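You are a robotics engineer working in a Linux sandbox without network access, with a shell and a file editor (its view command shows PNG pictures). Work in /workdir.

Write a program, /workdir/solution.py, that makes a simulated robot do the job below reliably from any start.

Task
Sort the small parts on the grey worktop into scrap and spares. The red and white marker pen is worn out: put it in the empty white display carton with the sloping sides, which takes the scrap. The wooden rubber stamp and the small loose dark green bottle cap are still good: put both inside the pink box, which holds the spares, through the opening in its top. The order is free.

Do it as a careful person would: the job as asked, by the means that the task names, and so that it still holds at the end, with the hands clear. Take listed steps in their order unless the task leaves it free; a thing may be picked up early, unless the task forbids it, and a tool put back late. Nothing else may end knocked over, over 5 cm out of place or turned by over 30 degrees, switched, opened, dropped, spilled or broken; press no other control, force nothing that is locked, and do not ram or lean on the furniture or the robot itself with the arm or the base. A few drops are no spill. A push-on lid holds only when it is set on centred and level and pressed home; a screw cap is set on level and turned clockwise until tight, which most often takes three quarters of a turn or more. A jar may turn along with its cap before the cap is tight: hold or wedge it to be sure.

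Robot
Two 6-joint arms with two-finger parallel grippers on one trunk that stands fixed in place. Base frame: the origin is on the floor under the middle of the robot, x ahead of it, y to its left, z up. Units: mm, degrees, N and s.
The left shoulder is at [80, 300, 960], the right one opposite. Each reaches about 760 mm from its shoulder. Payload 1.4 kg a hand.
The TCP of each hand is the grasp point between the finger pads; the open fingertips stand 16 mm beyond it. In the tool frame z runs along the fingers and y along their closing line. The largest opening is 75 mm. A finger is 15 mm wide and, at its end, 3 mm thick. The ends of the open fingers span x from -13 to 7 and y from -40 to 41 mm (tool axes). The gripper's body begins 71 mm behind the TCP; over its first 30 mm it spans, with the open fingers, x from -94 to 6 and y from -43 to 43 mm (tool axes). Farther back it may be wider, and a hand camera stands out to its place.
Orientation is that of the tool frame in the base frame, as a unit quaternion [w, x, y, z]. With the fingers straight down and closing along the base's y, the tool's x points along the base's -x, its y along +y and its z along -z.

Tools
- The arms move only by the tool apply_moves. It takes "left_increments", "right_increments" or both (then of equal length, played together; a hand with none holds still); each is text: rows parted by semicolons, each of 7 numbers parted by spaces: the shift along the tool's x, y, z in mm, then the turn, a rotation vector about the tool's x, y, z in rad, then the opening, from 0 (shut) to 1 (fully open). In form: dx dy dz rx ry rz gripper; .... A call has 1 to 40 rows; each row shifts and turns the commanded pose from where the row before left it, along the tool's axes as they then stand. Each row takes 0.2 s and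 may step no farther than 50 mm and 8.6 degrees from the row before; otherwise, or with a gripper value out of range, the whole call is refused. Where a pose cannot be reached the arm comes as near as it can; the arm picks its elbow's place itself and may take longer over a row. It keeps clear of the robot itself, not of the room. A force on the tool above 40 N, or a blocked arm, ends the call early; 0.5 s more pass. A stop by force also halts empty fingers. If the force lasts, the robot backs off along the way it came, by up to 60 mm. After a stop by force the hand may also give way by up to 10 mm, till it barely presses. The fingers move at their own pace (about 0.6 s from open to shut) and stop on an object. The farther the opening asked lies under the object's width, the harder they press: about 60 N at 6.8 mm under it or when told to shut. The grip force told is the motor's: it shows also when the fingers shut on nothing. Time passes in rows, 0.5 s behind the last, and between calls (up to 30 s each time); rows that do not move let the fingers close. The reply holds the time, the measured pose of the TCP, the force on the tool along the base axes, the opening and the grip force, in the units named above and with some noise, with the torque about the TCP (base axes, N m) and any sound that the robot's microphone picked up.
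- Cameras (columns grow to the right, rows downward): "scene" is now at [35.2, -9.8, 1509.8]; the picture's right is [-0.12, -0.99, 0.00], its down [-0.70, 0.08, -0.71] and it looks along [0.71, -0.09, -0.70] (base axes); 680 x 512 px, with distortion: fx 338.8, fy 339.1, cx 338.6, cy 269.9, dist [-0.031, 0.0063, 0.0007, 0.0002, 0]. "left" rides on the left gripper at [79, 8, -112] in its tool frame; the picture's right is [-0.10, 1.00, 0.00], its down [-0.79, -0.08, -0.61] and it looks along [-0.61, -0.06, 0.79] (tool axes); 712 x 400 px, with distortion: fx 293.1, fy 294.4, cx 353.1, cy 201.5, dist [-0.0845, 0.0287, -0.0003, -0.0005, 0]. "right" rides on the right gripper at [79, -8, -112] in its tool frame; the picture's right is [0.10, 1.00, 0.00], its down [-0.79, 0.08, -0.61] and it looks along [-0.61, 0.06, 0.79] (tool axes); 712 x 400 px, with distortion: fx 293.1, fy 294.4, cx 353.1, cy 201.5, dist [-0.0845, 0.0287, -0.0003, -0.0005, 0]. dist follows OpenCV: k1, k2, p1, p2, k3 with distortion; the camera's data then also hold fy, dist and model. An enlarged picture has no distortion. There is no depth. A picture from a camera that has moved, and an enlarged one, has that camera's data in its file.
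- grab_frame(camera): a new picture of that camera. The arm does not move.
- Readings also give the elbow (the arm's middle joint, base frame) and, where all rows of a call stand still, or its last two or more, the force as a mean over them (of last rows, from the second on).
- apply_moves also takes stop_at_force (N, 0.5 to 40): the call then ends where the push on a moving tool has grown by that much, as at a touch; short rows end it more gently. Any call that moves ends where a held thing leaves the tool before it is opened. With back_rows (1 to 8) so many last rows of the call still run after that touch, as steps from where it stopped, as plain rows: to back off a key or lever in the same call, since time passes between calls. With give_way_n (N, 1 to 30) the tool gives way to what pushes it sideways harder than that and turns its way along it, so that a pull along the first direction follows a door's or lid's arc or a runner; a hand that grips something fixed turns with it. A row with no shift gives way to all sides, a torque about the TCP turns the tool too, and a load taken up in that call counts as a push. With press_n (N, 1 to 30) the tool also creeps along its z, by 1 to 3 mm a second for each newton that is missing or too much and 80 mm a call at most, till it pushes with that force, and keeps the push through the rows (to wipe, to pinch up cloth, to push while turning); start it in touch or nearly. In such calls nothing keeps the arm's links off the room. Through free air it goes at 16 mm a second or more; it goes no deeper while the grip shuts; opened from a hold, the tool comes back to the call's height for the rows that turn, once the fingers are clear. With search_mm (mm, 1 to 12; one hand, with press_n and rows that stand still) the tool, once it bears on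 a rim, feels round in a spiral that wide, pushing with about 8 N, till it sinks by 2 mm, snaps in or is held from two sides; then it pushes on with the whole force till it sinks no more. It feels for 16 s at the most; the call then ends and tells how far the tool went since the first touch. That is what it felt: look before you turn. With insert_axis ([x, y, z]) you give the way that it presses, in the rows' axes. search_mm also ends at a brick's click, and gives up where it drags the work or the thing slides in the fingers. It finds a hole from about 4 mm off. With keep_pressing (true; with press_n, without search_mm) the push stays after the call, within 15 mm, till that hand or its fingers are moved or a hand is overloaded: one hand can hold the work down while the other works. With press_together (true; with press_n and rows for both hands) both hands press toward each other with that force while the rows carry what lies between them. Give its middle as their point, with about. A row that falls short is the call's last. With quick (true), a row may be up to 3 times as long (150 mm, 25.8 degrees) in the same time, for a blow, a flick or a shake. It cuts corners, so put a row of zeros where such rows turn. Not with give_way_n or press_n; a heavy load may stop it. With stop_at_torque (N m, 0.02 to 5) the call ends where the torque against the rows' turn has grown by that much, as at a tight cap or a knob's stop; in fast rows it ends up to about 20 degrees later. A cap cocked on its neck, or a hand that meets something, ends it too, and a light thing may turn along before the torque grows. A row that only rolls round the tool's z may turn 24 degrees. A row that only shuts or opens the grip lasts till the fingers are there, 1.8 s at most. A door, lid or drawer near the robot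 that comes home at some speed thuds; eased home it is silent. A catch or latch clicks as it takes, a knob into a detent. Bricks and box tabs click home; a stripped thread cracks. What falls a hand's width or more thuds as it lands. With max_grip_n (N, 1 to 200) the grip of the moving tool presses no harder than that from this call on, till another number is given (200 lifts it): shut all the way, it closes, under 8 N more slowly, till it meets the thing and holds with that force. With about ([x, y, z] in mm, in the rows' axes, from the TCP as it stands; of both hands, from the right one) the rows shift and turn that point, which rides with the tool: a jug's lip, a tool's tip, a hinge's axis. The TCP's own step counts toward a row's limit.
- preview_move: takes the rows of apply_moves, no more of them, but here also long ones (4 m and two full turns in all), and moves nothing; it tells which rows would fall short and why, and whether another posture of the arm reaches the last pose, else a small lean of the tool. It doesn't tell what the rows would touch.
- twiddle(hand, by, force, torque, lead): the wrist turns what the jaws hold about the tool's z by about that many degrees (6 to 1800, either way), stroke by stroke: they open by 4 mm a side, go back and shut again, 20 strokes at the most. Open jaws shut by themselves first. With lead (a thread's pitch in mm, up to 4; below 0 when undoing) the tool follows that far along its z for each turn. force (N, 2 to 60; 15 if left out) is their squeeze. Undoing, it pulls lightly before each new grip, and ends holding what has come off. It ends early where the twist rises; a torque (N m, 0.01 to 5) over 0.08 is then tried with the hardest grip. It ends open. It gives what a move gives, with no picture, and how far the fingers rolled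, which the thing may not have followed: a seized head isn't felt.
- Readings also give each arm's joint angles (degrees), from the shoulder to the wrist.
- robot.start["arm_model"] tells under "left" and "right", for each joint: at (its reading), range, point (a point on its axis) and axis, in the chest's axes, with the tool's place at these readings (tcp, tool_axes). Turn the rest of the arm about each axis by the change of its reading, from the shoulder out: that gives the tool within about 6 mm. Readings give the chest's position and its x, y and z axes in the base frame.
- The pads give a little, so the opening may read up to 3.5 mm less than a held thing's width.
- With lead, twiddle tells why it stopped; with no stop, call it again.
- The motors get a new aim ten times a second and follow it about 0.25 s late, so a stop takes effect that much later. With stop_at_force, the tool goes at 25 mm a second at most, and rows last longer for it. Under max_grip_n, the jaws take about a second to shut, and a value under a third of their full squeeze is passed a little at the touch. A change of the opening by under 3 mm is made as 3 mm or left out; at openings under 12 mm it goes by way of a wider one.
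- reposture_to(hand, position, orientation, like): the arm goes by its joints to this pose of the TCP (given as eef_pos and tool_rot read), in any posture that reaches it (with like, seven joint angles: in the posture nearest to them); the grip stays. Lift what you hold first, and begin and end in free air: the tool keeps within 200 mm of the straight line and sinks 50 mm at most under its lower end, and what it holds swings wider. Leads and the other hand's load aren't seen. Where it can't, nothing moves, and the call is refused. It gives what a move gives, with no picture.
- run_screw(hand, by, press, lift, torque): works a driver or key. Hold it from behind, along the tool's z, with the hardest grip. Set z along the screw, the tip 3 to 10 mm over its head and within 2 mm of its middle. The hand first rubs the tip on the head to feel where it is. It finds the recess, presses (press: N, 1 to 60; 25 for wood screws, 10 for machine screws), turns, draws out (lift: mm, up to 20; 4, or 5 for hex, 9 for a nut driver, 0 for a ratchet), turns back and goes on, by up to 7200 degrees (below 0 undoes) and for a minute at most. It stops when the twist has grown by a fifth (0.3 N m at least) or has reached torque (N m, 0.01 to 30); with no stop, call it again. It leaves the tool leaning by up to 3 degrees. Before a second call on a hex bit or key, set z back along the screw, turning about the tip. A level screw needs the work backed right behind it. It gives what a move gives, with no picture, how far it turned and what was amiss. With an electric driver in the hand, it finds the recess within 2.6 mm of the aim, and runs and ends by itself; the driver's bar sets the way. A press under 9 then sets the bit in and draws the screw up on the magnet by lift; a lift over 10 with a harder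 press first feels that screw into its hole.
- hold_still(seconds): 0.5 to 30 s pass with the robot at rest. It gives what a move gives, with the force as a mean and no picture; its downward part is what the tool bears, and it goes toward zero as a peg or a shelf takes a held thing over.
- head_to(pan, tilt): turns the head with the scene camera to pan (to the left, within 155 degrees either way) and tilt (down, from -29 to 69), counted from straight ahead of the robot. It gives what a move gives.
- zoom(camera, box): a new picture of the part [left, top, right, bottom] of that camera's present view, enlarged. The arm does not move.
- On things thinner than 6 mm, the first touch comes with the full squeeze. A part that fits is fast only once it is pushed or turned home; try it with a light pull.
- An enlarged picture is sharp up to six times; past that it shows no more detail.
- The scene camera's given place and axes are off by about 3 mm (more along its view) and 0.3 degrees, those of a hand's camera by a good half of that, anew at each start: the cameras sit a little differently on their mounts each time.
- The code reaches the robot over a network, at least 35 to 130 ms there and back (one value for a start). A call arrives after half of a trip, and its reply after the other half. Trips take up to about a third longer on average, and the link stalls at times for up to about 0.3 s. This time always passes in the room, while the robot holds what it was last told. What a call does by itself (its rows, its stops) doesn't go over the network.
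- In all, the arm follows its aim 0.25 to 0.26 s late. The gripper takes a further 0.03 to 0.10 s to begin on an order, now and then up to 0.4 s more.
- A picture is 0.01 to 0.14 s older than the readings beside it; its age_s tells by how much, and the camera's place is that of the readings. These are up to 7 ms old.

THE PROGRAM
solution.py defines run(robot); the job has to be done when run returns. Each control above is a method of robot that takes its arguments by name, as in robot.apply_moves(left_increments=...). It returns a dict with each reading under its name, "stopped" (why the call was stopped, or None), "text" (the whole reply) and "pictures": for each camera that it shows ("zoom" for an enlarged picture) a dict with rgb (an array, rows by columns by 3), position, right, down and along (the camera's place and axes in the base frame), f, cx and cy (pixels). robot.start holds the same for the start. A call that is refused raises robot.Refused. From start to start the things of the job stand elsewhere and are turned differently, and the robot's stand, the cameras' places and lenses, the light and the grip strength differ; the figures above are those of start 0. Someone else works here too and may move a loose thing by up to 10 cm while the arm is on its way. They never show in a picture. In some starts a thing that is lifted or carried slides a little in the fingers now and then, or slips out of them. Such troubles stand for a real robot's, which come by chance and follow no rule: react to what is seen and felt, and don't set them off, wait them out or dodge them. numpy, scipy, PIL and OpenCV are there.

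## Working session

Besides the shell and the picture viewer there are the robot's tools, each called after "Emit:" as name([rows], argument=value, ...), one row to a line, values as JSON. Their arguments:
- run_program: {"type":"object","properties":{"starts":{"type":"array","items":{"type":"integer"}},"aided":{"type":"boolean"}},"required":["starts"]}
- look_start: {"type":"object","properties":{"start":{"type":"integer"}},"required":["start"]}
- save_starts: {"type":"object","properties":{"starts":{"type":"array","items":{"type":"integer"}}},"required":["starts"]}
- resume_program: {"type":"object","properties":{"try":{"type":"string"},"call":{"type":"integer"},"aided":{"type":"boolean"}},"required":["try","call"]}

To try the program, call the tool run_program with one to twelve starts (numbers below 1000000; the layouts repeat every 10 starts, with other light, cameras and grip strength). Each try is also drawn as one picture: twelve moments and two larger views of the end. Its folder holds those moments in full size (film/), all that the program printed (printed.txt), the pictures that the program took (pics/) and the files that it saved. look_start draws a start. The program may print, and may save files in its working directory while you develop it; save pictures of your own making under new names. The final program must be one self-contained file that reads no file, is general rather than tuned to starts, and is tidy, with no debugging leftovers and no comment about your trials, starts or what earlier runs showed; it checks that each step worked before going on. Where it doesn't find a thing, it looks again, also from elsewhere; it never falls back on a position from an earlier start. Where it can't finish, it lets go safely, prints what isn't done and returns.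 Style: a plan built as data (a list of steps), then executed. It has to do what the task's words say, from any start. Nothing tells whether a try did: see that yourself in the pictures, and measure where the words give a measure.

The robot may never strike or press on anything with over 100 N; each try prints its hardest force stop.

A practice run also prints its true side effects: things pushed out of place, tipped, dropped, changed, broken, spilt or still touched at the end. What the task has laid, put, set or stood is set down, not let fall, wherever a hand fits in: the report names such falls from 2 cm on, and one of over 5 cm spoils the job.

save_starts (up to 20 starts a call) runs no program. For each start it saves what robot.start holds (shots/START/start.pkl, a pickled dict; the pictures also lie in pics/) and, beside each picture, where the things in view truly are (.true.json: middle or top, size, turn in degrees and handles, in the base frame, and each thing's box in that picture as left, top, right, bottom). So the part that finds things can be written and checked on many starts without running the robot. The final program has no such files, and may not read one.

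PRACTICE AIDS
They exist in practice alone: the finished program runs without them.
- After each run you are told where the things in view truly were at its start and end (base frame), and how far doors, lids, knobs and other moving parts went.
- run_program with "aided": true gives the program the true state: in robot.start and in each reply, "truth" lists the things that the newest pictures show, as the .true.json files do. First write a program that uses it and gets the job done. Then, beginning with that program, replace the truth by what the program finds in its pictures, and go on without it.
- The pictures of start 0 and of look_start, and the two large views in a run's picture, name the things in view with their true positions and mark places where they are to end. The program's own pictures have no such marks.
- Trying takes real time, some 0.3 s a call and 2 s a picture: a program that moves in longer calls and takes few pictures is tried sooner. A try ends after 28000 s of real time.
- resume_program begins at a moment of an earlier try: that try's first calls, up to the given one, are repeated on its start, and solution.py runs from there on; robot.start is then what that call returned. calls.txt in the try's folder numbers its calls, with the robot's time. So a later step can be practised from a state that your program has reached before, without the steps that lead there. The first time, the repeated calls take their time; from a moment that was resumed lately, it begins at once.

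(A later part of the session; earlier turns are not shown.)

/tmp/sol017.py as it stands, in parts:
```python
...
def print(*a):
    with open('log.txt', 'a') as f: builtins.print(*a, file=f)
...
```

View /workdir/runs/024_start301/film.png

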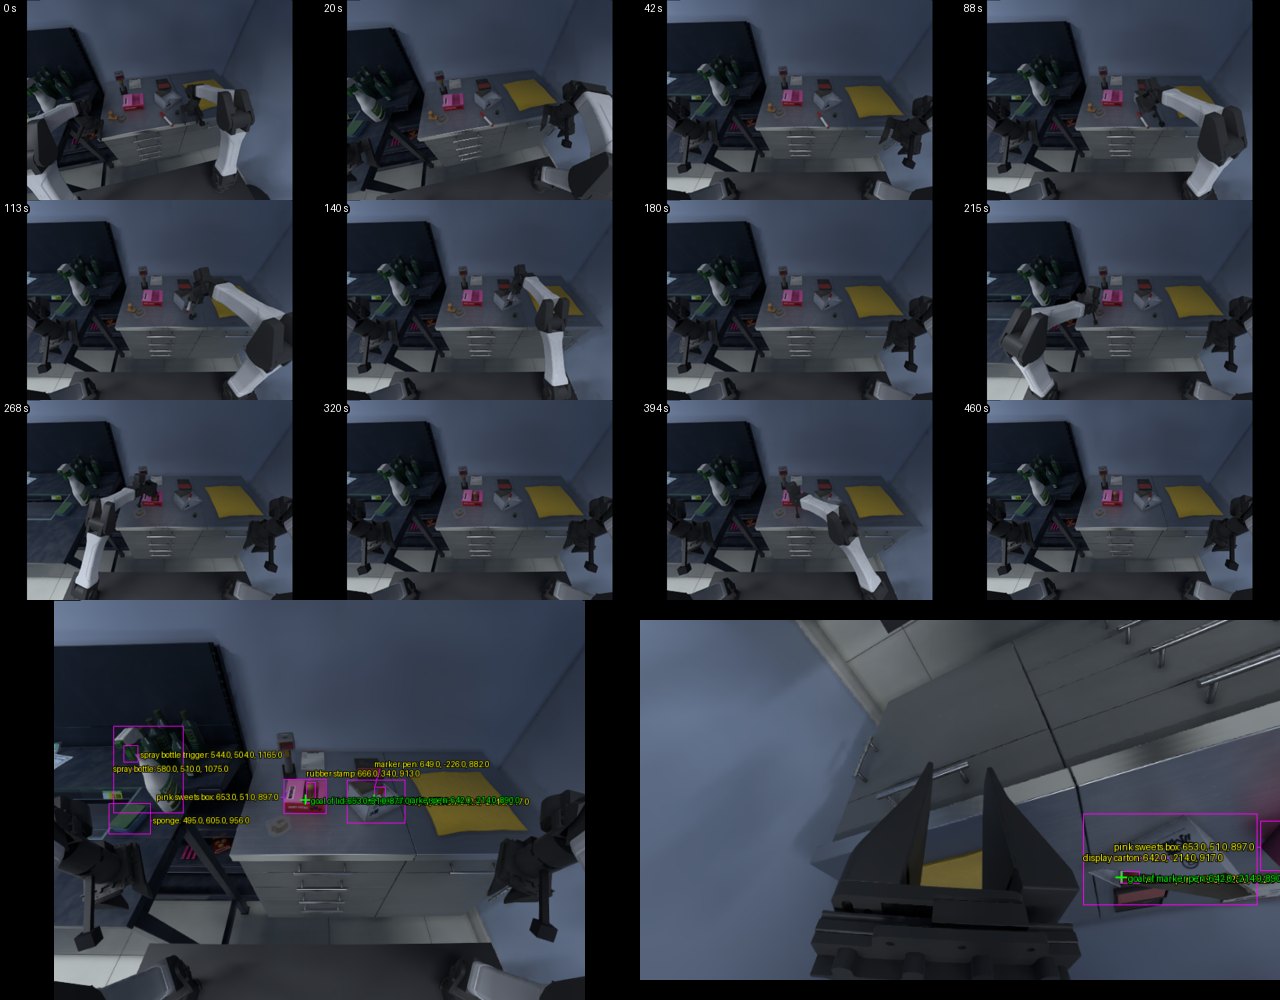

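```bash
cd /workdir && ls runs/024_start301 && tail -32 runs/024_start301/calls.txt | cut -c1-140; echo; tail -32 runs/024_start302/calls.txt | cut -c1-140; ls runs/024_start301/pics | tail -30; cat runs/024_start30*/printed.txt; ls dev/*.py
```

```text
calls.txt
film
film.png
pics
printed.txt
solution.py
165 382.0 s grab_frame
166 385.0 s apply_moves
167 386.8 s apply_moves
168 389.4 s apply_moves
169 391.6 s apply_moves
170 394.2 s apply_moves
171 396.2 s apply_moves
172 398.0 s apply_moves
173 399.8 s apply_moves
174 401.1 s hold_still
175 401.2 s grab_frame
176 403.9 s apply_moves
177 406.5 s apply_moves
178 408.1 s apply_moves
179 409.7 s apply_moves
180 411.1 s hold_still
181 411.1 s grab_frame
182 412.8 s apply_moves
183 414.8 s apply_moves
184 416.7 s apply_moves
185 418.9 s apply_moves
186 421.1 s apply_moves
187 422.5 s hold_still
188 423.9 s hold_still
189 426.7 s apply_moves
190 433.9 s apply_moves
191 435.7 s apply_moves
192 435.8 s zoom
193 435.9 s zoom
194 436.9 s zoom
195 453.8 s zoom
196 459.5 s zoom

165 391.7 s hold_still
166 391.8 s grab_frame
167 394.6 s apply_moves
168 398.9 s apply_moves
169 401.1 s apply_moves
170 402.4 s hold_still
171 402.5 s grab_frame
172 404.9 s apply_moves
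173 407.3 s apply_moves
174 409.7 s apply_moves
175 412.0 s apply_moves
176 414.3 s apply_moves
177 415.7 s hold_still
178 415.7 s grab_frame
179 418.2 s apply_moves
180 420.4 s apply_moves
181 421.8 s hold_still
182 421.8 s grab_frame
183 423.3 s apply_moves
184 425.4 s apply_moves
185 427.4 s apply_moves
186 429.6 s apply_moves
187 431.7 s apply_moves
188 433.1 s hold_still
189 434.4 s hold_still
190 437.0 s apply_moves
191 444.0 s apply_moves
192 444.0 s zoom
193 444.2 s zoom
194 444.4 s zoom
195 458.9 s zoom
196 463.7 s zoom
165_zoom.json
165_zoom.png
166_zoom.json
166_zoom.png
172_right.json
172_right.png
177_right.json
177_right.png
181_right.json
181_right.png
186_right.json
186_right.png
192_right.json
192_right.png
198_right.json
198_right.png
209_right.json
209_right.png
215_right.json
215_right.png
227_zoom.json
227_zoom.png
228_zoom.json
228_zoom.png
229_zoom.json
229_zoom.png
230_zoom.json
230_zoom.png
232_zoom.json
232_zoom.png
Planning anew: the marker pen is not where it was
dev/cal.py
dev/cal2.py
dev/chk.py
dev/cl.py
dev/col.py
dev/dbg.py
dev/drop.py
dev/e2.py
dev/e3.py
dev/ed.py
dev/fp.py
dev/good1.py
dev/good2.py
dev/good3.py
dev/kin0.py
dev/lay1.py
dev/m.py
dev/meas.py
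dev/mont.py
dev/out.py
dev/ov.py
dev/p1_geom.py
dev/p2_shapes.py
dev/p3_see.py
dev/p4_arm.py
dev/p5_plan.py
dev/p6_scene.py
dev/p7_job.py
dev/rl.py
dev/s.py
dev/sv.py
dev/th.py
dev/tint.py
dev/tj.py
dev/tp.py
dev/tv.py
dev/x1.py
dev/x2.py
dev/x3.py
dev/x4.py
dev/x5.py
```

```bash
cd /workdir && cmp solution.py dev/good3.py && ls runs/024_start302/pics | tail -16 && cat > solution.py <<'EOF'
def run(robot):
    robot.hold_still(seconds=2)
    for camera in ("right", "left"):
        reply = robot.grab_frame(camera=camera)
        for thing in reply.get("truth", []):
            text = str(thing)
            if "'lid'" in text or "sweets" in text:
                print(camera, text[:200])
EOF
```

```text
203_right.json
203_right.png
210_right.json
210_right.png
214_right.json
214_right.png
225_zoom.json
225_zoom.png
226_zoom.json
226_zoom.png
227_zoom.json
227_zoom.png
228_zoom.json
228_zoom.png
230_zoom.json
230_zoom.png
```

Emit:
resume_program(try="024_start301", call=186, aided=true)

```text
start 301: the program ran to its end; ended at 424 s after 3 calls; force stops 0; side effects: none; picture: runs/025_start301/film.png
truly, at the start (base frame, mm): rubber stamp middle [549.0, 198.0, 909.0], turned 76.0 degrees; pink sweets box middle [653.0, 51.0, 897.0], turned -93.0 degrees; marker pen middle [466.0, -153.0, 879.0], turned 23.0 degrees; display carton middle [642.0, -214.0, 917.0], turned 29.0 degrees; lid middle [500.0, -239.0, 884.0], turned -90.0 degrees; spray bottle middle [580.0, 510.0, 1075.0], turned 10.0 degrees; microfibre cloth middle [661.0, -562.0, 873.0], its own corners [[484.0, -404.0, 873.0], [505.0, -727.0, 874.0], [827.0, -713.0, 873.0], [807.0, -391.0, 875.0]], 100% lying open; spray bottle trigger middle [544.0, 504.0, 1165.0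], turned to -0.0 degrees (shut 0.0, open 20.0); cleaning cupboard drawer middle [637.0, -561.0, 740.0], slid to 0.0 (shut 0.0, open 445.0); top side unit drawer middle [637.0, -10.0, 744.0], slid to 0.0 (shut 0.0, open 445.0); shampoo bottle middle [730.0, 493.0, 1030.0], turned 58.0 degrees; ink pad middle [850.0, -219.0, 878.0], turned -90.0 degrees; barcode scanner trigger middle [797.0, 125.0, 995.0], turned to -0.0 degrees (shut 0.0, open 12.0)
truly, at the end (base frame, mm): rubber stamp middle [666.0, 34.0, 913.0], turned 7.0 degrees; pink sweets box middle [653.0, 51.0, 897.0], turned -93.0 degrees; marker pen middle [649.0, -226.0, 882.0], turned -25.0 degrees; display carton middle [642.0, -214.0, 917.0], turned 29.0 degrees; barcode scanner trigger middle [797.0, 125.0, 995.0], turned to -0.0 degrees (shut 0.0, open 12.0); barcode scanner middle [830.0, 131.0, 966.0], turned -80.0 degrees; top side unit drawer middle [637.0, -10.0, 744.0], slid to 0.0 (shut 0.0, open 445.0); returns pad middle [915.0, 29.0, 873.0], turned -90.0 degrees; ink pad middle [850.0, -219.0, 878.0], turned -90.0 degrees; second side unit drawer middle [637.0, -10.0, 609.0], slid to 0.0 (shut 0.0, open 445.0); sponge middle [495.0, 605.0, 956.0]; spray bottle trigger middle [544.0, 504.0, 1165.0], turned to -0.0 degrees (shut 0.0, open 20.0); spray bottle middle [580.0, 510.0, 1075.0], turned 10.0 degrees
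truly, parts that move: spray bottle trigger turns from 0 (shut) to 20 (open) degrees: -0 at the start, -0 to -0 on the way, -0 at the end; cleaning cupboard drawer slides from 0 (shut) to 445 (open) mm: 0 at the start, 0 to 0 on the way, 0 at the end; top side unit drawer slides from 0 (shut) to 445 (open) mm: 0 at the start, 0 to 0 on the way, 0 at the end; barcode scanner trigger turns from 0 (shut) to 12 (open) degrees: -0 at the start, -0 to -0 on the way, -0 at the end; second side unit drawer slides from 0 (shut) to 445 (open) mm: 0 at the start, 0 to 0 on the way, 0 at the end
right {'name': 'pink sweets box', 'centre': [653.0, 51.0, 897.0], 'size': [146.0, 120.0, 55.0], 'yaw': -93.0, 'tilt': 0, 'foot_top_z': [870.0, 925.0]}
right {'name': 'lid', 'centre': [608.0, 11.0, 886.0], 'size': [24.0, 24.0, 28.0], 'yaw': 85.0, 'tilt': 90, 'foot_top_z': [872.0, 899.0]}
left {'name': 'pink sweets box', 'centre': [653.0, 51.0, 897.0], 'size': [146.0, 120.0, 55.0], 'yaw': -93.0, 'tilt': 0, 'foot_top_z': [870.0, 925.0]}
left {'name': 'lid', 'centre': [608.0, 11.0, 886.0], 'size': [24.0, 24.0, 28.0], 'yaw': 85.0, 'tilt': 90, 'foot_top_z': [872.0, 899.0]}
```

Emit:
resume_program(try="024_start302", call=187, aided=true)

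```text
start 302: the program ran to its end; ended at 434 s after 3 calls; force stops 0; side effects: none; picture: runs/026_start302/film.png
truly, at the start (base frame, mm): rubber stamp middle [516.0, 201.0, 909.0], turned -93.0 degrees; pink sweets box middle [627.0, 32.0, 897.0], turned -93.0 degrees; marker pen middle [461.0, -3.0, 879.0], turned 1.0 degrees; display carton middle [580.0, -184.0, 917.0], turned -175.0 degrees; lid middle [450.0, -242.0, 884.0], turned -90.0 degrees; sponge middle [445.0, 605.0, 956.0]; spray bottle middle [530.0, 510.0, 1075.0], turned 10.0 degrees; spray bottle trigger middle [494.0, 504.0, 1165.0], turned to -0.0 degrees (shut 0.0, open 20.0); microfibre cloth middle [611.0, -562.0, 873.0], its own corners [[434.0, -404.0, 873.0], [455.0, -727.0, 874.0], [777.0, -713.0, 873.0], [757.0, -391.0, 875.0]], 100% lying open; cleaning cupboard drawer middle [587.0, -561.0, 740.0], slid to 0.0 (shut 0.0, open 445.0); top side unit drawer middle [587.0, -10.0, 744.0], slid to 0.0 (shut 0.0, open 445.0)
truly, at the end (base frame, mm): rubber stamp middle [639.0, 14.0, 913.0], turned -172.0 degrees; pink sweets box middle [627.0, 32.0, 897.0], turned -93.0 degrees; marker pen middle [590.0, -177.0, 881.0], turned -61.0 degrees; display carton middle [580.0, -186.0, 917.0], turned -174.0 degrees; barcode scanner trigger middle [747.0, 122.0, 995.0], turned to -0.0 degrees (shut 0.0, open 12.0); barcode scanner middle [780.0, 128.0, 966.0], turned -80.0 degrees; top side unit drawer middle [587.0, -10.0, 744.0], slid to 0.0 (shut 0.0, open 445.0); returns pad middle [865.0, 26.0, 873.0], turned -90.0 degrees; sponge middle [445.0, 605.0, 956.0]; ink pad middle [800.0, -222.0, 878.0], turned -90.0 degrees; spray bottle trigger middle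 [494.0, 504.0, 1165.0], turned to -0.0 degrees (shut 0.0, open 20.0); spray bottle middle [530.0, 510.0, 1075.0], turned 10.0 degrees; second side unit drawer middle [587.0, -10.0, 609.0], slid to 0.0 (shut 0.0, open 445.0)
truly, parts that move: spray bottle trigger turns from 0 (shut) to 20 (open) degrees: -0 at the start, -0 to -0 on the way, -0 at the end; cleaning cupboard drawer slides from 0 (shut) to 445 (open) mm: 0 at the start, 0 to 0 on the way, 0 at the end; top side unit drawer slides from 0 (shut) to 445 (open) mm: 0 at the start, 0 to 0 on the way, 0 at the end; barcode scanner trigger turns from 0 (shut) to 12 (open) degrees: -0 at the start, -0 to -0 on the way, -0 at the end; second side unit drawer slides from 0 (shut) to 445 (open) mm: 0 at the start, 0 to 0 on the way, 0 at the end; third side unit drawer slides from 0 (shut) to 445 (open) mm: 0 at the start, 0 to 0 on the way, 0 at the end
right {'name': 'pink sweets box', 'centre': [627.0, 32.0, 897.0], 'size': [146.0, 120.0, 55.0], 'yaw': -93.0, 'tilt': 0, 'foot_top_z': [870.0, 925.0]}
right {'name': 'lid', 'centre': [586.0, 10.0, 886.0], 'size': [24.0, 24.0, 28.0], 'yaw': -93.0, 'tilt': 90, 'foot_top_z': [872.0, 899.0]}
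left {'name': 'pink sweets box', 'centre': [627.0, 32.0, 897.0], 'size': [146.0, 120.0, 55.0], 'yaw': -93.0, 'tilt': 0, 'foot_top_z': [870.0, 925.0]}
left {'name': 'lid', 'centre': [586.0, 10.0, 886.0], 'size': [24.0, 24.0, 28.0], 'yaw': -93.0, 'tilt': 90, 'foot_top_z': [872.0, 899.0]}
```

```bash
cd /workdir && cp dev/good3.py solution.py && cmp solution.py runs/024_start300/solution.py && md5sum solution.py
```

```text
60cd232ed11d6b85acd7c27f8dd99eca  solution.py
```

Emit:
run_program(starts=[11470,22381,33592,44803,55914,66125,77236,88347,99458,123569])

```text
start 11470: the program ran to its end; ended at 441 s after 188 calls; force stops 0; side effects: none; picture: runs/027_start11470/film.png
truly, at the start (base frame, mm): rubber stamp middle [438.0, 158.0, 909.0], turned -127.0 degrees; pink sweets box middle [608.0, 73.0, 897.0], turned 104.0 degrees; marker pen middle [433.0, -86.0, 879.0], turned -148.0 degrees; display carton middle [616.0, -218.0, 917.0], turned -83.0 degrees; lid middle [450.0, -226.0, 884.0], turned -90.0 degrees; sponge middle [445.0, 605.0, 956.0]; spray bottle middle [530.0, 510.0, 1075.0], turned 10.0 degrees; spray bottle trigger middle [494.0, 504.0, 1165.0], turned to -0.0 degrees (shut 0.0, open 20.0); microfibre cloth middle [611.0, -562.0, 873.0], its own corners [[434.0, -404.0, 873.0], [455.0, -727.0, 874.0], [777.0, -713.0, 873.0], [757.0, -391.0, 875.0]], 100% lying open; cleaning cupboard drawer middle [587.0, -561.0, 740.0], slid to 0.0 (shut 0.0, open 445.0); top side unit drawer middle [587.0, -10.0, 744.0], slid to 0.0 (shut 0.0, open 445.0)
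truly, at the end (base frame, mm): rubber stamp middle [619.0, 99.0, 913.0], turned -154.0 degrees; pink sweets box middle [608.0, 73.0, 897.0], turned 104.0 degrees; marker pen middle [613.0, -218.0, 882.0], turned -174.0 degrees; display carton middle [616.0, -218.0, 917.0], turned -83.0 degrees; lid middle [565.0, 73.0, 886.0], turned -70.0 degrees; sponge middle [445.0, 605.0, 956.0]; spray bottle trigger middle [494.0, 504.0, 1165.0], turned to -0.0 degrees (shut 0.0, open 20.0); spray bottle middle [530.0, 510.0, 1075.0], turned 10.0 degrees
truly, parts that move: spray bottle trigger turns from 0 (shut) to 20 (open) degrees: -0 at the start, -0 to -0 on the way, -0 at the end; cleaning cupboard drawer slides from 0 (shut) to 445 (open) mm: 0 at the start, 0 to 0 on the way, 0 at the end; top side unit drawer slides from 0 (shut) to 445 (open) mm: 0 at the start, 0 to 0 on the way, 0 at the end; barcode scanner trigger turns from 0 (shut) to 12 (open) degrees: -0 at the start, -0 to -0 on the way, -0 at the end; second side unit drawer slides from 0 (shut) to 445 (open) mm: 0 at the start, 0 to 0 on the way, 0 at the end; third side unit drawer slides from 0 (shut) to 445 (open) mm: 0 at the start, 0 to 0 on the way, 0 at the end

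start 22381: the program ran to its end; ended at 440 s after 196 calls; force stops 0; side effects: none; picture: runs/027_start22381/film.png
truly, at the start (base frame, mm): rubber stamp middle [549.0, 198.0, 909.0], turned 76.0 degrees; pink sweets box middle [653.0, 51.0, 897.0], turned -93.0 degrees; marker pen middle [466.0, -153.0, 879.0], turned 23.0 degrees; display carton middle [642.0, -214.0, 917.0], turned 29.0 degrees; lid middle [500.0, -239.0, 884.0], turned -90.0 degrees; spray bottle middle [580.0, 510.0, 1075.0], turned 10.0 degrees; microfibre cloth middle [661.0, -562.0, 873.0], its own corners [[484.0, -404.0, 873.0], [505.0, -727.0, 874.0], [827.0, -713.0, 873.0], [807.0, -391.0, 875.0]], 100% lying open; spray bottle trigger middle [544.0, 504.0, 1165.0], turned to -0.0 degrees (shut 0.0, open 20.0); cleaning cupboard drawer middle [637.0, -561.0, 740.0], slid to 0.0 (shut 0.0, open 445.0); top side unit drawer middle [637.0, -10.0, 744.0], slid to 0.0 (shut 0.0, open 445.0); shampoo bottle middle [730.0, 493.0, 1030.0], turned 58.0 degrees; ink pad middle [850.0, -219.0, 878.0], turned -90.0 degrees; barcode scanner trigger middle [797.0, 125.0, 995.0], turned to -0.0 degrees (shut 0.0, open 12.0)
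truly, at the end (base frame, mm): rubber stamp middle [668.0, 30.0, 913.0], turned 7.0 degrees; pink sweets box middle [653.0, 51.0, 897.0], turned -93.0 degrees; marker pen middle [649.0, -226.0, 882.0], turned -24.0 degrees; display carton middle [642.0, -214.0, 917.0], turned 29.0 degrees; sponge middle [495.0, 605.0, 956.0]; spray bottle trigger middle [544.0, 504.0, 1165.0], turned to -0.0 degrees (shut 0.0, open 20.0); spray bottle middle [580.0, 510.0, 1075.0], turned 10.0 degrees
truly, parts that move: spray bottle trigger turns from 0 (shut) to 20 (open) degrees: -0 at the start, -0 to -0 on the way, -0 at the end; cleaning cupboard drawer slides from 0 (shut) to 445 (open) mm: 0 at the start, 0 to 0 on the way, 0 at the end; top side unit drawer slides from 0 (shut) to 445 (open) mm: 0 at the start, 0 to 0 on the way, 0 at the end; barcode scanner trigger turns from 0 (shut) to 12 (open) degrees: -0 at the start, -0 to -0 on the way, -0 at the end; second side unit drawer slides from 0 (shut) to 445 (open) mm: 0 at the start, 0 to 0 on the way, 0 at the end

start 33592: the program ran to its end; ended at 442 s after 190 calls; force stops 0; side effects: none; picture: runs/027_start33592/film.png
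truly, at the start (base frame, mm): rubber stamp middle [516.0, 201.0, 909.0], turned -93.0 degrees; pink sweets box middle [627.0, 32.0, 897.0], turned -93.0 degrees; marker pen middle [461.0, -3.0, 879.0], turned 1.0 degrees; display carton middle [580.0, -184.0, 917.0], turned -175.0 degrees; lid middle [450.0, -242.0, 884.0], turned -90.0 degrees; sponge middle [445.0, 605.0, 956.0]; spray bottle middle [530.0, 510.0, 1075.0], turned 10.0 degrees; spray bottle trigger middle [494.0, 504.0, 1165.0], turned to -0.0 degrees (shut 0.0, open 20.0); microfibre cloth middle [611.0, -562.0, 873.0], its own corners [[434.0, -404.0, 873.0], [455.0, -727.0, 874.0], [777.0, -713.0, 873.0], [757.0, -391.0, 875.0]], 100% lying open; cleaning cupboard drawer middle [587.0, -561.0, 740.0], slid to 0.0 (shut 0.0, open 445.0); top side unit drawer middle [587.0, -10.0, 744.0], slid to 0.0 (shut 0.0, open 445.0)
truly, at the end (base frame, mm): rubber stamp middle [641.0, 9.0, 913.0], turned -172.0 degrees; pink sweets box middle [627.0, 32.0, 897.0], turned -93.0 degrees; marker pen middle [590.0, -174.0, 882.0], turned -60.0 degrees; display carton middle [580.0, -184.0, 917.0], turned -175.0 degrees; lid middle [587.0, 9.0, 886.0], turned -90.0 degrees; sponge middle [445.0, 605.0, 956.0]; spray bottle trigger middle [494.0, 504.0, 1165.0], turned to -0.0 degrees (shut 0.0, open 20.0); spray bottle middle [530.0, 510.0, 1075.0], turned 10.0 degrees
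truly, parts that move: spray bottle trigger turns from 0 (shut) to 20 (open) degrees: -0 at the start, -0 to -0 on the way, -0 at the end; cleaning cupboard drawer slides from 0 (shut) to 445 (open) mm: 0 at the start, 0 to 0 on the way, 0 at the end; top side unit drawer slides from 0 (shut) to 445 (open) mm: 0 at the start, 0 to 0 on the way, 0 at the end; barcode scanner trigger turns from 0 (shut) to 12 (open) degrees: -0 at the start, -0 to -0 on the way, -0 at the end; second side unit drawer slides from 0 (shut) to 445 (open) mm: 0 at the start, 0 to 0 on the way, 0 at the end; third side unit drawer slides from 0 (shut) to 445 (open) mm: 0 at the start, 0 to 0 on the way, 0 at the end

start 44803: the program ran to its end; ended at 726 s after 244 calls; force stops 0; side effects: none; picture: runs/027_start44803/film.png
truly, at the start (base frame, mm): rubber stamp middle [548.0, 110.0, 909.0], turned -16.0 degrees; pink sweets box middle [690.0, 43.0, 897.0], turned 93.0 degrees; marker pen middle [516.0, -170.0, 879.0], turned 43.0 degrees; display carton middle [656.0, -279.0, 917.0], turned -4.0 degrees; lid middle [500.0, -310.0, 884.0], turned -90.0 degrees; spray bottle middle [580.0, 460.0, 1075.0], turned 10.0 degrees; spray bottle trigger middle [544.0, 454.0, 1165.0], turned to -0.0 degrees (shut 0.0, open 20.0); top side unit drawer middle [637.0, -60.0, 744.0], slid to 0.0 (shut 0.0, open 445.0); microfibre cloth middle [661.0, -612.0, 873.0], its own corners [[484.0, -454.0, 873.0], [505.0, -777.0, 874.0], [827.0, -763.0, 873.0], [807.0, -441.0, 875.0]], 100% lying open; cleaning cupboard drawer middle [637.0, -611.0, 740.0], slid to 0.0 (shut 0.0, open 445.0); shampoo bottle middle [759.0, 480.0, 1030.0], turned -161.0 degrees; ink pad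 middle [850.0, -290.0, 878.0], turned -90.0 degrees; second side unit drawer middle [637.0, -60.0, 609.0], slid to 0.0 (shut 0.0, open 445.0)
truly, at the end (base frame, mm): rubber stamp middle [700.0, 69.0, 913.0], turned -9.0 degrees; pink sweets box middle [690.0, 45.0, 897.0], turned 92.0 degrees; marker pen middle [668.0, -304.0, 882.0], turned -62.0 degrees; display carton middle [656.0, -279.0, 917.0], turned -4.0 degrees; sponge middle [495.0, 555.0, 956.0]; spray bottle trigger middle [544.0, 454.0, 1165.0], turned to -0.0 degrees (shut 0.0, open 20.0); spray bottle middle [580.0, 460.0, 1075.0], turned 10.0 degrees
truly, parts that move: spray bottle trigger turns from 0 (shut) to 20 (open) degrees: -0 at the start, -0 to -0 on the way, -0 at the end; top side unit drawer slides from 0 (shut) to 445 (open) mm: 0 at the start, 0 to 0 on the way, 0 at the end; cleaning cupboard drawer slides from 0 (shut) to 445 (open) mm: 0 at the start, 0 to 0 on the way, 0 at the end; second side unit drawer slides from 0 (shut) to 445 (open) mm: 0 at the start, 0 to 0 on the way, 0 at the end; barcode scanner trigger turns from 0 (shut) to 12 (open) degrees: -0 at the start, -0 to -0 on the way, -0 at the end; third side unit drawer slides from 0 (shut) to 445 (open) mm: 0 at the start, 0 to 0 on the way, 0 at the end

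start 55914: the program ran to its end; ended at 465 s after 193 calls; force stops 0; side effects: none; picture: runs/027_start55914/film.png
truly, at the start (base frame, mm): rubber stamp middle [444.0, -61.0, 909.0], turned 166.0 degrees; pink sweets box middle [577.0, 36.0, 897.0], turned 167.0 degrees; marker pen middle [473.0, -193.0, 879.0], turned -12.0 degrees; display carton middle [655.0, -176.0, 917.0], turned 158.0 degrees; lid middle [500.0, -273.0, 884.0], turned -90.0 degrees; spray bottle middle [580.0, 510.0, 1075.0], turned 10.0 degrees; microfibre cloth middle [661.0, -562.0, 873.0], its own corners [[484.0, -404.0, 873.0], [505.0, -727.0, 874.0], [827.0, -713.0, 873.0], [807.0, -391.0, 875.0]], 100% lying open; spray bottle trigger middle [544.0, 504.0, 1165.0], turned to -0.0 degrees (shut 0.0, open 20.0); cleaning cupboard drawer middle [637.0, -561.0, 740.0], slid to 0.0 (shut 0.0, open 445.0); shampoo bottle middle [692.0, 533.0, 1030.0], turned -14.0 degrees; top side unit drawer middle [637.0, -10.0, 744.0], slid to 0.0 (shut 0.0, open 445.0); ink pad middle [850.0, -253.0, 878.0], turned -90.0 degrees
truly, at the end (base frame, mm): rubber stamp middle [560.0, 60.0, 913.0], turned -112.0 degrees; pink sweets box middle [577.0, 36.0, 897.0], turned 167.0 degrees; marker pen middle [664.0, -164.0, 882.0], turned 32.0 degrees; display carton middle [655.0, -176.0, 917.0], turned 158.0 degrees; lid middle [564.0, 8.0, 886.0], turned -171.0 degrees; sponge middle [495.0, 605.0, 956.0]; spray bottle trigger middle [544.0, 504.0, 1165.0], turned to -0.0 degrees (shut 0.0, open 20.0); spray bottle middle [580.0, 510.0, 1075.0], turned 10.0 degrees
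truly, parts that move: spray bottle trigger turns from 0 (shut) to 20 (open) degrees: -0 at the start, -0 to -0 on the way, -0 at the end; cleaning cupboard drawer slides from 0 (shut) to 445 (open) mm: 0 at the start, 0 to 0 on the way, 0 at the end; top side unit drawer slides from 0 (shut) to 445 (open) mm: 0 at the start, 0 to 0 on the way, 0 at the end; second side unit drawer slides from 0 (shut) to 445 (open) mm: 0 at the start, 0 to 0 on the way, 0 at the end; barcode scanner trigger turns from 0 (shut) to 12 (open) degrees: -0 at the start, -0 to -0 on the way, -0 at the end; third side unit drawer slides from 0 (shut) to 445 (open) mm: 0 at the start, 0 to 0 on the way, 0 at the end

start 66125: the program ran to its end; ended at 468 s after 200 calls; force stops 0; side effects: none; picture: runs/027_start66125/film.png
truly, at the start (base frame, mm): rubber stamp middle [527.0, 287.0, 909.0], turned -82.0 degrees; pink sweets box middle [655.0, 232.0, 897.0], turned -12.0 degrees; marker pen middle [451.0, 39.0, 879.0], turned 119.0 degrees; display carton middle [653.0, 38.0, 917.0], turned -72.0 degrees; lid middle [500.0, -70.0, 884.0], turned -90.0 degrees; sponge middle [495.0, 655.0, 956.0]; microfibre cloth middle [661.0, -512.0, 873.0], its own corners [[484.0, -354.0, 873.0], [505.0, -677.0, 874.0], [827.0, -663.0, 873.0], [807.0, -341.0, 875.0]], 100% lying open; cleaning cupboard drawer middle [637.0, -511.0, 740.0], slid to 0.0 (shut 0.0, open 445.0); spray bottle middle [580.0, 560.0, 1075.0], turned 10.0 degrees; spray bottle trigger middle [544.0, 554.0, 1165.0], turned to -0.0 degrees (shut 0.0, open 20.0); top side unit drawer middle [637.0, 40.0, 744.0], slid to 0.0 (shut 0.0, open 445.0)
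truly, at the end (base frame, mm): rubber stamp middle [676.0, 245.0, 913.0], turned -93.0 degrees; pink sweets box middle [655.0, 232.0, 897.0], turned -12.0 degrees; marker pen middle [647.0, 54.0, 881.0], turned -136.0 degrees; display carton middle [655.0, 39.0, 917.0], turned -72.0 degrees; lid middle [672.0, 199.0, 888.0], turned -67.0 degrees; sponge middle [495.0, 655.0, 956.0]; spray bottle trigger middle [544.0, 554.0, 1165.0], turned to -0.0 degrees (shut 0.0, open 20.0); spray bottle middle [580.0, 560.0, 1075.0], turned 10.0 degrees
truly, parts that move: cleaning cupboard drawer slides from 0 (shut) to 445 (open) mm: 0 at the start, 0 to 0 on the way, 0 at the end; spray bottle trigger turns from 0 (shut) to 20 (open) degrees: -0 at the start, -0 to -0 on the way, -0 at the end; top side unit drawer slides from 0 (shut) to 445 (open) mm: 0 at the start, 0 to 0 on the way, 0 at the end; barcode scanner trigger turns from 0 (shut) to 12 (open) degrees: -0 at the start, -0 to -0 on the way, -0 at the end; second side unit drawer slides from 0 (shut) to 445 (open) mm: 0 at the start, 0 to 0 on the way, 0 at the end; third side unit drawer slides from 0 (shut) to 445 (open) mm: 0 at the start, 0 to 0 on the way, 0 at the end

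start 77236: the program ran to its end; ended at 693 s after 244 calls; force stops 0; side effects: none; picture: runs/027_start77236/film.png
truly, at the start (base frame, mm): rubber stamp middle [453.0, 268.0, 909.0], turned -70.0 degrees; pink sweets box middle [605.0, 269.0, 897.0], turned 105.0 degrees; marker pen middle [541.0, 59.0, 879.0], turned -75.0 degrees; display carton middle [660.0, 13.0, 917.0], turned 0.0 degrees; lid middle [500.0, -67.0, 884.0], turned -90.0 degrees; microfibre cloth middle [661.0, -512.0, 873.0], its own corners [[484.0, -354.0, 873.0], [505.0, -677.0, 874.0], [827.0, -663.0, 873.0], [807.0, -341.0, 875.0]], 100% lying open; cleaning cupboard drawer middle [637.0, -511.0, 740.0], slid to 0.0 (shut 0.0, open 445.0); spray bottle middle [580.0, 560.0, 1075.0], turned 10.0 degrees; sponge middle [495.0, 655.0, 956.0]; top side unit drawer middle [637.0, 40.0, 744.0], slid to 0.0 (shut 0.0, open 445.0); spray bottle trigger middle [544.0, 554.0, 1165.0], turned to -0.0 degrees (shut 0.0, open 20.0)
truly, at the end (base frame, mm): rubber stamp middle [607.0, 295.0, 913.0], turned -150.0 degrees; pink sweets box middle [597.0, 271.0, 897.0], turned 107.0 degrees; marker pen middle [648.0, -14.0, 881.0], turned -59.0 degrees; display carton middle [660.0, 13.0, 917.0], turned 0.0 degrees; lid middle [558.0, 285.0, 886.0], turned -89.0 degrees; sponge middle [495.0, 655.0, 956.0]; spray bottle trigger middle [544.0, 554.0, 1165.0], turned to -0.0 degrees (shut 0.0, open 20.0); spray bottle middle [580.0, 560.0, 1075.0], turned 10.0 degrees
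truly, parts that move: cleaning cupboard drawer slides from 0 (shut) to 445 (open) mm: 0 at the start, 0 to 0 on the way, 0 at the end; top side unit drawer slides from 0 (shut) to 445 (open) mm: 0 at the start, 0 to 0 on the way, 0 at the end; spray bottle trigger turns from 0 (shut) to 20 (open) degrees: -0 at the start, -0 to -0 on the way, -0 at the end; barcode scanner trigger turns from 0 (shut) to 12 (open) degrees: -0 at the start, -0 to -0 on the way, -0 at the end; second side unit drawer slides from 0 (shut) to 445 (open) mm: 0 at the start, 0 to 0 on the way, 0 at the end; third side unit drawer slides from 0 (shut) to 445 (open) mm: 0 at the start, 0 to 0 on the way, 0 at the end
Planning anew: the marker pen is not where it was
Planning anew: the right arm was stopped: stopped in row 16 (right hand): the held thing left the tool; the commanded pose is now the measured one
the marker pen has slipped out

start 88347: the program ran to its end; ended at 638 s after 255 calls; force stops 0; side effects: none; picture: runs/027_start88347/film.png
truly, at the start (base frame, mm): rubber stamp middle [511.0, 265.0, 909.0], turned -63.0 degrees; pink sweets box middle [581.0, 102.0, 897.0], turned 126.0 degrees; marker pen middle [451.0, 171.0, 879.0], turned 98.0 degrees; display carton middle [645.0, -123.0, 917.0], turned 75.0 degrees; lid middle [500.0, -126.0, 884.0], turned -90.0 degrees; sponge middle [495.0, 605.0, 956.0]; spray bottle middle [580.0, 510.0, 1075.0], turned 10.0 degrees; spray bottle trigger middle [544.0, 504.0, 1165.0], turned to -0.0 degrees (shut 0.0, open 20.0); microfibre cloth middle [661.0, -562.0, 873.0], its own corners [[484.0, -404.0, 873.0], [505.0, -727.0, 874.0], [827.0, -713.0, 873.0], [807.0, -391.0, 875.0]], 100%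 lying open; cleaning cupboard drawer middle [637.0, -561.0, 740.0], slid to 0.0 (shut 0.0, open 445.0); top side unit drawer middle [637.0, -10.0, 744.0], slid to 0.0 (shut 0.0, open 445.0)
truly, at the end (base frame, mm): rubber stamp middle [583.0, 136.0, 913.0], turned -134.0 degrees; pink sweets box middle [581.0, 102.0, 897.0], turned 126.0 degrees; marker pen middle [649.0, -122.0, 882.0], turned 166.0 degrees; display carton middle [645.0, -123.0, 917.0], turned 75.0 degrees; lid middle [543.0, 92.0, 886.0], turned -42.0 degrees; sponge middle [495.0, 605.0, 956.0]; spray bottle trigger middle [544.0, 504.0, 1165.0], turned to -0.0 degrees (shut 0.0, open 20.0); spray bottle middle [580.0, 510.0, 1075.0], turned 10.0 degrees
truly, parts that move: spray bottle trigger turns from 0 (shut) to 20 (open) degrees: -0 at the start, -0 to -0 on the way, -0 at the end; cleaning cupboard drawer slides from 0 (shut) to 445 (open) mm: 0 at the start, 0 to 0 on the way, 0 at the end; top side unit drawer slides from 0 (shut) to 445 (open) mm: 0 at the start, 0 to 0 on the way, 0 at the end; barcode scanner trigger turns from 0 (shut) to 12 (open) degrees: -0 at the start, -0 to -0 on the way, -0 at the end; second side unit drawer slides from 0 (shut) to 445 (open) mm: 0 at the start, 0 to 0 on the way, 0 at the end; third side unit drawer slides from 0 (shut) to 445 (open) mm: 0 at the start, 0 to 0 on the way, 0 at the end

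start 99458: the program ran to its end; ended at 509 s after 212 calls; force stops 0; side effects: none; picture: runs/027_start99458/film.png
truly, at the start (base frame, mm): rubber stamp middle [449.0, 132.0, 909.0], turned -104.0 degrees; pink sweets box middle [585.0, 85.0, 897.0], turned 36.0 degrees; marker pen middle [457.0, -25.0, 879.0], turned -95.0 degrees; display carton middle [599.0, -169.0, 917.0], turned -4.0 degrees; lid middle [450.0, -228.0, 884.0], turned -90.0 degrees; microfibre cloth middle [611.0, -512.0, 873.0], its own corners [[434.0, -354.0, 873.0], [455.0, -677.0, 874.0], [777.0, -663.0, 873.0], [757.0, -341.0, 875.0]], 100% lying open; cleaning cupboard drawer middle [587.0, -511.0, 740.0], slid to 0.0 (shut 0.0, open 445.0); spray bottle middle [530.0, 560.0, 1075.0], turned 10.0 degrees; sponge middle [445.0, 655.0, 956.0]; top side unit drawer middle [587.0, 40.0, 744.0], slid to 0.0 (shut 0.0, open 445.0); spray bottle trigger middle [494.0, 554.0, 1165.0], turned to -0.0 degrees (shut 0.0, open 20.0)
truly, at the end (base frame, mm): rubber stamp middle [606.0, 83.0, 913.0], turned -64.0 degrees; pink sweets box middle [585.0, 85.0, 897.0], turned 36.0 degrees; marker pen middle [622.0, -171.0, 881.0], turned -106.0 degrees; display carton middle [599.0, -169.0, 917.0], turned -4.0 degrees; lid middle [588.0, 138.0, 886.0], turned 32.0 degrees; sponge middle [445.0, 655.0, 956.0]; spray bottle trigger middle [494.0, 554.0, 1165.0], turned to -0.0 degrees (shut 0.0, open 20.0); spray bottle middle [530.0, 560.0, 1075.0], turned 10.0 degrees; microfibre cloth middle [611.0, -512.0, 873.0], its own corners [[434.0, -354.0, 873.0], [455.0, -677.0, 874.0], [777.0, -663.0, 873.0], [757.0, -341.0, 875.0]], 100% lying open
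truly, parts that move: cleaning cupboard drawer slides from 0 (shut) to 445 (open) mm: 0 at the start, 0 to 0 on the way, 0 at the end; top side unit drawer slides from 0 (shut) to 445 (open) mm: 0 at the start, 0 to 0 on the way, 0 at the end; spray bottle trigger turns from 0 (shut) to 20 (open) degrees: -0 at the start, -0 to -0 on the way, -0 at the end; barcode scanner trigger turns from 0 (shut) to 12 (open) degrees: -0 at the start, -0 to -0 on the way, -0 at the end; second side unit drawer slides from 0 (shut) to 445 (open) mm: 0 at the start, 0 to 0 on the way, 0 at the end
Planning anew: the marker pen is not where it was

start 123569: the program ran to its end; ended at 464 s after 198 calls; force stops 0; side effects: none; picture: runs/027_start123569/film.png
truly, at the start (base frame, mm): rubber stamp middle [406.0, 147.0, 909.0], turned 153.0 degrees; pink sweets box middle [589.0, 156.0, 897.0], turned -32.0 degrees; marker pen middle [482.0, -30.0, 879.0], turned 87.0 degrees; display carton middle [608.0, -202.0, 917.0], turned 69.0 degrees; lid middle [450.0, -223.0, 884.0], turned -90.0 degrees; spray bottle middle [530.0, 510.0, 1075.0], turned 10.0 degrees; sponge middle [445.0, 605.0, 956.0]; spray bottle trigger middle [494.0, 504.0, 1165.0], turned to -0.0 degrees (shut 0.0, open 20.0); microfibre cloth middle [611.0, -562.0, 873.0], its own corners [[434.0, -404.0, 873.0], [455.0, -727.0, 874.0], [777.0, -713.0, 873.0], [757.0, -391.0, 875.0]], 100% lying open; cleaning cupboard drawer middle [587.0, -561.0, 740.0], slid to 0.0 (shut 0.0, open 445.0); top side unit drawer middle [587.0, -10.0, 744.0], slid to 0.0 (shut 0.0, open 445.0)
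truly, at the end (base frame, mm): rubber stamp middle [611.0, 162.0, 913.0], turned -134.0 degrees; pink sweets box middle [589.0, 156.0, 897.0], turned -32.0 degrees; marker pen middle [610.0, -183.0, 882.0], turned -14.0 degrees; display carton middle [608.0, -204.0, 917.0], turned 69.0 degrees; lid middle [594.0, 106.0, 886.0], turned -15.0 degrees; sponge middle [445.0, 605.0, 956.0]; spray bottle trigger middle [494.0, 504.0, 1165.0], turned to -0.0 degrees (shut 0.0, open 20.0); spray bottle middle [530.0, 510.0, 1075.0], turned 10.0 degrees
truly, parts that move: spray bottle trigger turns from 0 (shut) to 20 (open) degrees: -0 at the start, -0 to -0 on the way, -0 at the end; cleaning cupboard drawer slides from 0 (shut) to 445 (open) mm: 0 at the start, 0 to 0 on the way, 0 at the end; top side unit drawer slides from 0 (shut) to 445 (open) mm: 0 at the start, 0 to 0 on the way, 0 at the end; barcode scanner trigger turns from 0 (shut) to 12 (open) degrees: -0 at the start, -0 to -0 on the way, -0 at the end; second side unit drawer slides from 0 (shut) to 445 (open) mm: 0 at the start, 0 to 0 on the way, 0 at the end; third side unit drawer slides from 0 (shut) to 445 (open) mm: 0 at the start, 0 to 0 on the way, 0 at the end
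```

```bash
cd /workdir; for s in 22381 44803 77236; do echo == $s; tail -22 runs/027_start$s/calls.txt | awk '{printf "%s:%s:%s  ", $1,$2,substr($4,1,5)}'; echo; done; echo; awk '{printf "%s:%s:%s  ", $1,$2,substr($4,1,5)}' runs/027_start77236/calls.txt; echo; ls runs/027_start77236/pics | grep png | tr '\n' ' '; echo; ls runs/027_start44803/pics | grep png | tr '\n' ' '; cat dev/mont.py
```

```text
== 22381
175:393.4:hold_  176:393.4:grab_  177:396.0:apply  178:397.8:apply  179:399.6:apply  180:401.0:hold_  181:401.0:grab_  182:402.8:apply  183:405.0:apply  184:407.0:apply  185:409.2:apply  186:411.2:apply  187:412.5:hold_  188:413.9:hold_  189:416.9:apply  190:424.3:apply  191:426.1:apply  192:426.2:zoom  193:426.4:zoom  194:426.7:zoom  195:438.8:zoom  196:439.5:zoom  
== 44803
223:636.6:apply  224:638.0:hold_  225:638.2:grab_  226:640.8:apply  227:643.0:apply  228:644.5:hold_  229:644.6:grab_  230:646.2:apply  231:648.7:apply  232:650.9:apply  233:653.2:apply  234:655.6:apply  235:657.0:hold_  236:660.2:apply  237:667.0:apply  238:669.5:apply  239:670.9:hold_  240:671.0:zoom  241:671.3:zoom  242:673.8:zoom  243:702.4:zoom  244:726.2:zoom  
== 77236
223:619.2:grab_  224:621.9:apply  225:623.9:apply  226:625.4:apply  227:627.0:apply  228:628.5:apply  229:629.9:hold_  230:630.0:grab_  231:631.5:apply  232:633.4:apply  233:635.8:apply  234:637.8:apply  235:639.7:apply  236:641.1:hold_  237:643.6:apply  238:649.4:apply  239:650.8:hold_  240:650.8:zoom  241:651.0:zoom  242:652.7:zoom  243:677.9:zoom  244:692.6:zoom  

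1:1.4:hold_  2:5.0:apply  3:8.6:apply  4:10.3:apply  5:11.7:hold_  6:15.3:apply  7:19.4:apply  8:21.2:apply  9:22.4:head_  10:22.5:grab_  11:22.6:zoom  12:23.7:zoom  13:28.4:zoom  14:50.9:zoom  15:51.2:zoom  16:55.5:zoom  17:83.8:apply  18:86.8:apply  19:93.3:apply  20:96.3:apply  21:97.6:hold_  22:97.7:grab_  23:102.0:apply  24:104.5:apply  25:105.9:hold_  26:105.9:grab_  27:108.0:hold_  28:112.0:apply  29:119.2:apply  30:120.5:hold_  31:120.6:zoom  32:120.8:zoom  33:121.1:zoom  34:124.9:zoom  35:125.2:zoom  36:128.5:zoom  37:141.8:apply  38:145.1:apply  39:151.5:apply  40:154.9:apply  41:156.2:hold_  42:156.3:grab_  43:159.0:apply  44:161.3:apply  45:162.7:hold_  46:162.8:grab_  47:165.5:apply  48:167.5:apply  49:168.9:hold_  50:168.9:grab_  51:172.0:apply  52:174.4:apply  53:175.7:hold_  54:175.8:grab_  55:179.3:apply  56:183.9:apply  57:185.2:hold_  58:186.6:hold_  59:188.8:apply  60:195.2:apply  61:197.8:apply  62:197.8:zoom  63:198.0:zoom  64:198.3:zoom  65:219.2:zoom  66:219.5:zoom  67:224.1:zoom  68:243.8:apply  69:251.6:apply  70:255.1:apply  71:256.5:hold_  72:256.6:grab_  73:259.6:apply  74:261.2:apply  75:263.0:apply  76:264.3:hold_  77:264.4:grab_  78:267.3:apply  79:269.4:apply  80:271.6:apply  81:273.2:apply  82:274.9:apply  83:276.7:apply  84:278.0:hold_  85:278.1:grab_  86:280.4:apply  87:282.5:apply  88:284.0:apply  89:285.4:hold_  90:285.5:grab_  91:289.1:apply  92:293.8:apply  93:300.0:apply  94:301.4:hold_  95:301.4:grab_  96:304.1:apply  97:309.6:apply  98:311.6:apply  99:313.0:hold_  100:313.0:grab_  101:317.1:apply  102:320.1:apply  103:322.8:apply  104:325.2:apply  105:327.8:apply  106:330.4:apply  107:333.0:apply  108:334.7:apply  109:336.7:apply  110:338.9:apply  111:340.2:hold_  112:340.3:grab_  113:343.1:apply  114:344.5:hold_  115:344.6:grab_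  116:346.4:apply  117:349.0:apply  118:351.3:apply  119:354.1:apply  120:356.8:apply  121:358.2:hold_  122:360.4:apply  123:367.6:apply  124:368.9:hold_  125:369.0:zoom  126:369.2:zoom  127:369.5:zoom  128:391.2:zoom  129:391.5:zoom  130:391.8:zoom  131:393.1:apply  132:400.0:apply  133:402.5:apply  134:403.9:hold_  135:403.9:grab_  136:407.3:apply  137:410.1:apply  138:412.1:apply  139:413.4:hold_  140:413.5:grab_  141:416.4:apply  142:418.6:apply  143:420.5:apply  144:422.1:apply  145:423.4:hold_  146:423.5:grab_  147:426.4:apply  148:427.8:hold_  149:427.8:grab_  150:431.6:apply  151:435.1:apply  152:439.9:apply  153:441.8:apply  154:443.2:hold_  155:443.2:grab_  156:447.7:apply  157:450.7:apply  158:453.6:apply  159:455.0:hold_  160:455.0:grab_  161:458.9:apply  162:461.4:apply  163:463.6:apply  164:465.9:apply  165:467.4:apply  166:468.8:hold_  167:468.9:grab_  168:471.7:apply  169:473.8:apply  170:475.2:hold_  171:475.2:grab_  172:477.2:apply  173:479.6:apply  174:481.8:apply  175:483.7:apply  176:485.9:apply  177:487.2:hold_  178:489.8:apply  179:496.6:apply  180:498.0:hold_  181:498.0:zoom  182:498.2:zoom  183:498.5:zoom  184:524.4:zoom  185:538.8:zoom  186:539.1:zoom  187:540.4:apply  188:548.8:apply  189:552.2:apply  190:553.5:hold_  191:553.6:grab_  192:556.9:apply  193:559.0:apply  194:560.6:apply  195:562.0:hold_  196:562.0:grab_  197:564.5:apply  198:566.7:apply  199:568.6:apply  200:570.6:apply  201:571.9:hold_  202:572.0:grab_  203:574.6:apply  204:575.9:hold_  205:576.0:grab_  206:580.2:apply  207:584.1:apply  208:589.0:apply  209:591.2:apply  210:592.5:hold_  211:592.6:grab_  212:596.0:apply  213:597.7:apply  214:599.9:apply  215:601.3:hold_  216:601.3:grab_  217:608.6:apply  218:611.2:apply  219:613.6:apply  220:615.8:apply  221:617.8:apply  222:619.2:hold_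  223:619.2:grab_  224:621.9:apply  225:623.9:apply  226:625.4:apply  227:627.0:apply  228:628.5:apply  229:629.9:hold_  230:630.0:grab_  231:631.5:apply  232:633.4:apply  233:635.8:apply  234:637.8:apply  235:639.7:apply  236:641.1:hold_  237:643.6:apply  238:649.4:apply  239:650.8:hold_  240:650.8:zoom  241:651.0:zoom  242:652.7:zoom  243:677.9:zoom  244:692.6:zoom  
000_left.png 000_right.png 000_scene.png 013_scene.png 014_zoom.png 015_zoom.png 016_zoom.png 018_zoom.png 020_zoom.png 021_zoom.png 029_left.png 034_left.png 041_zoom.png 042_zoom.png 043_zoom.png 044_zoom.png 045_zoom.png 046_zoom.png 055_right.png 060_right.png 064_right.png 069_right.png 079_zoom.png 080_zoom.png 081_zoom.png 082_zoom.png 084_zoom.png 085_zoom.png 091_left.png 097_left.png 106_left.png 111_left.png 117_left.png 123_left.png 136_left.png 139_left.png 151_zoom.png 152_zoom.png 153_zoom.png 154_zoom.png 156_zoom.png 157_zoom.png 162_left.png 168_left.png 174_left.png 177_left.png 184_left.png 189_left.png 197_left.png 201_left.png 212_zoom.png 213_zoom.png 214_zoom.png 215_zoom.png 217_zoom.png 218_zoom.png 224_left.png 229_left.png 235_left.png 238_left.png 245_left.png 250_left.png 258_left.png 265_left.png 276_zoom.png 277_zoom.png 278_zoom.png 279_zoom.png 280_zoom.png 
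000_left.png 000_right.png 000_scene.png 014_scene.png 015_zoom.png 016_zoom.png 017_zoom.png 019_zoom.png 021_zoom.png 023_zoom.png 032_right.png 037_right.png 044_right.png 051_right.png 059_right.png 065_right.png 070_right.png 074_right.png 087_zoom.png 088_zoom.png 089_zoom.png 090_zoom.png 092_zoom.png 093_zoom.png 101_left.png 106_left.png 112_left.png 115_left.png 122_left.png 127_left.png 135_left.png 141_left.png 153_zoom.png 154_zoom.png 155_zoom.png 156_zoom.png 158_zoom.png 159_zoom.png 165_right.png 169_right.png 175_right.png 180_right.png 185_right.png 189_right.png 195_right.png 199_right.png 210_zoom.png 211_zoom.png 212_zoom.png 213_zoom.png 215_zoom.png 216_zoom.png 223_left.png 227_left.png 232_left.png 239_left.png 245_left.png 250_left.png 262_left.png 266_left.png 278_zoom.png 279_zoom.png 280_zoom.png 281_zoom.png 283_zoom.png import numpy as np, cv2
def gam(im,g=0.65): return (255*(im/255.)**g).astype('uint8')
def mont(ims,cols,size=None,f='/workdir/pics/v.png'):
    if size is None: size=ims[0].shape[1::-1]
    ims=[cv2.resize(i,size,interpolation=cv2.INTER_AREA) for i in ims]
    while len(ims)%cols: ims.append(np.zeros_like(ims[0]))
    cv2.imwrite(f,np.vstack([np.hstack(ims[i:i+cols]) for i in range(0,len(ims),cols)])[...,::-1])
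```

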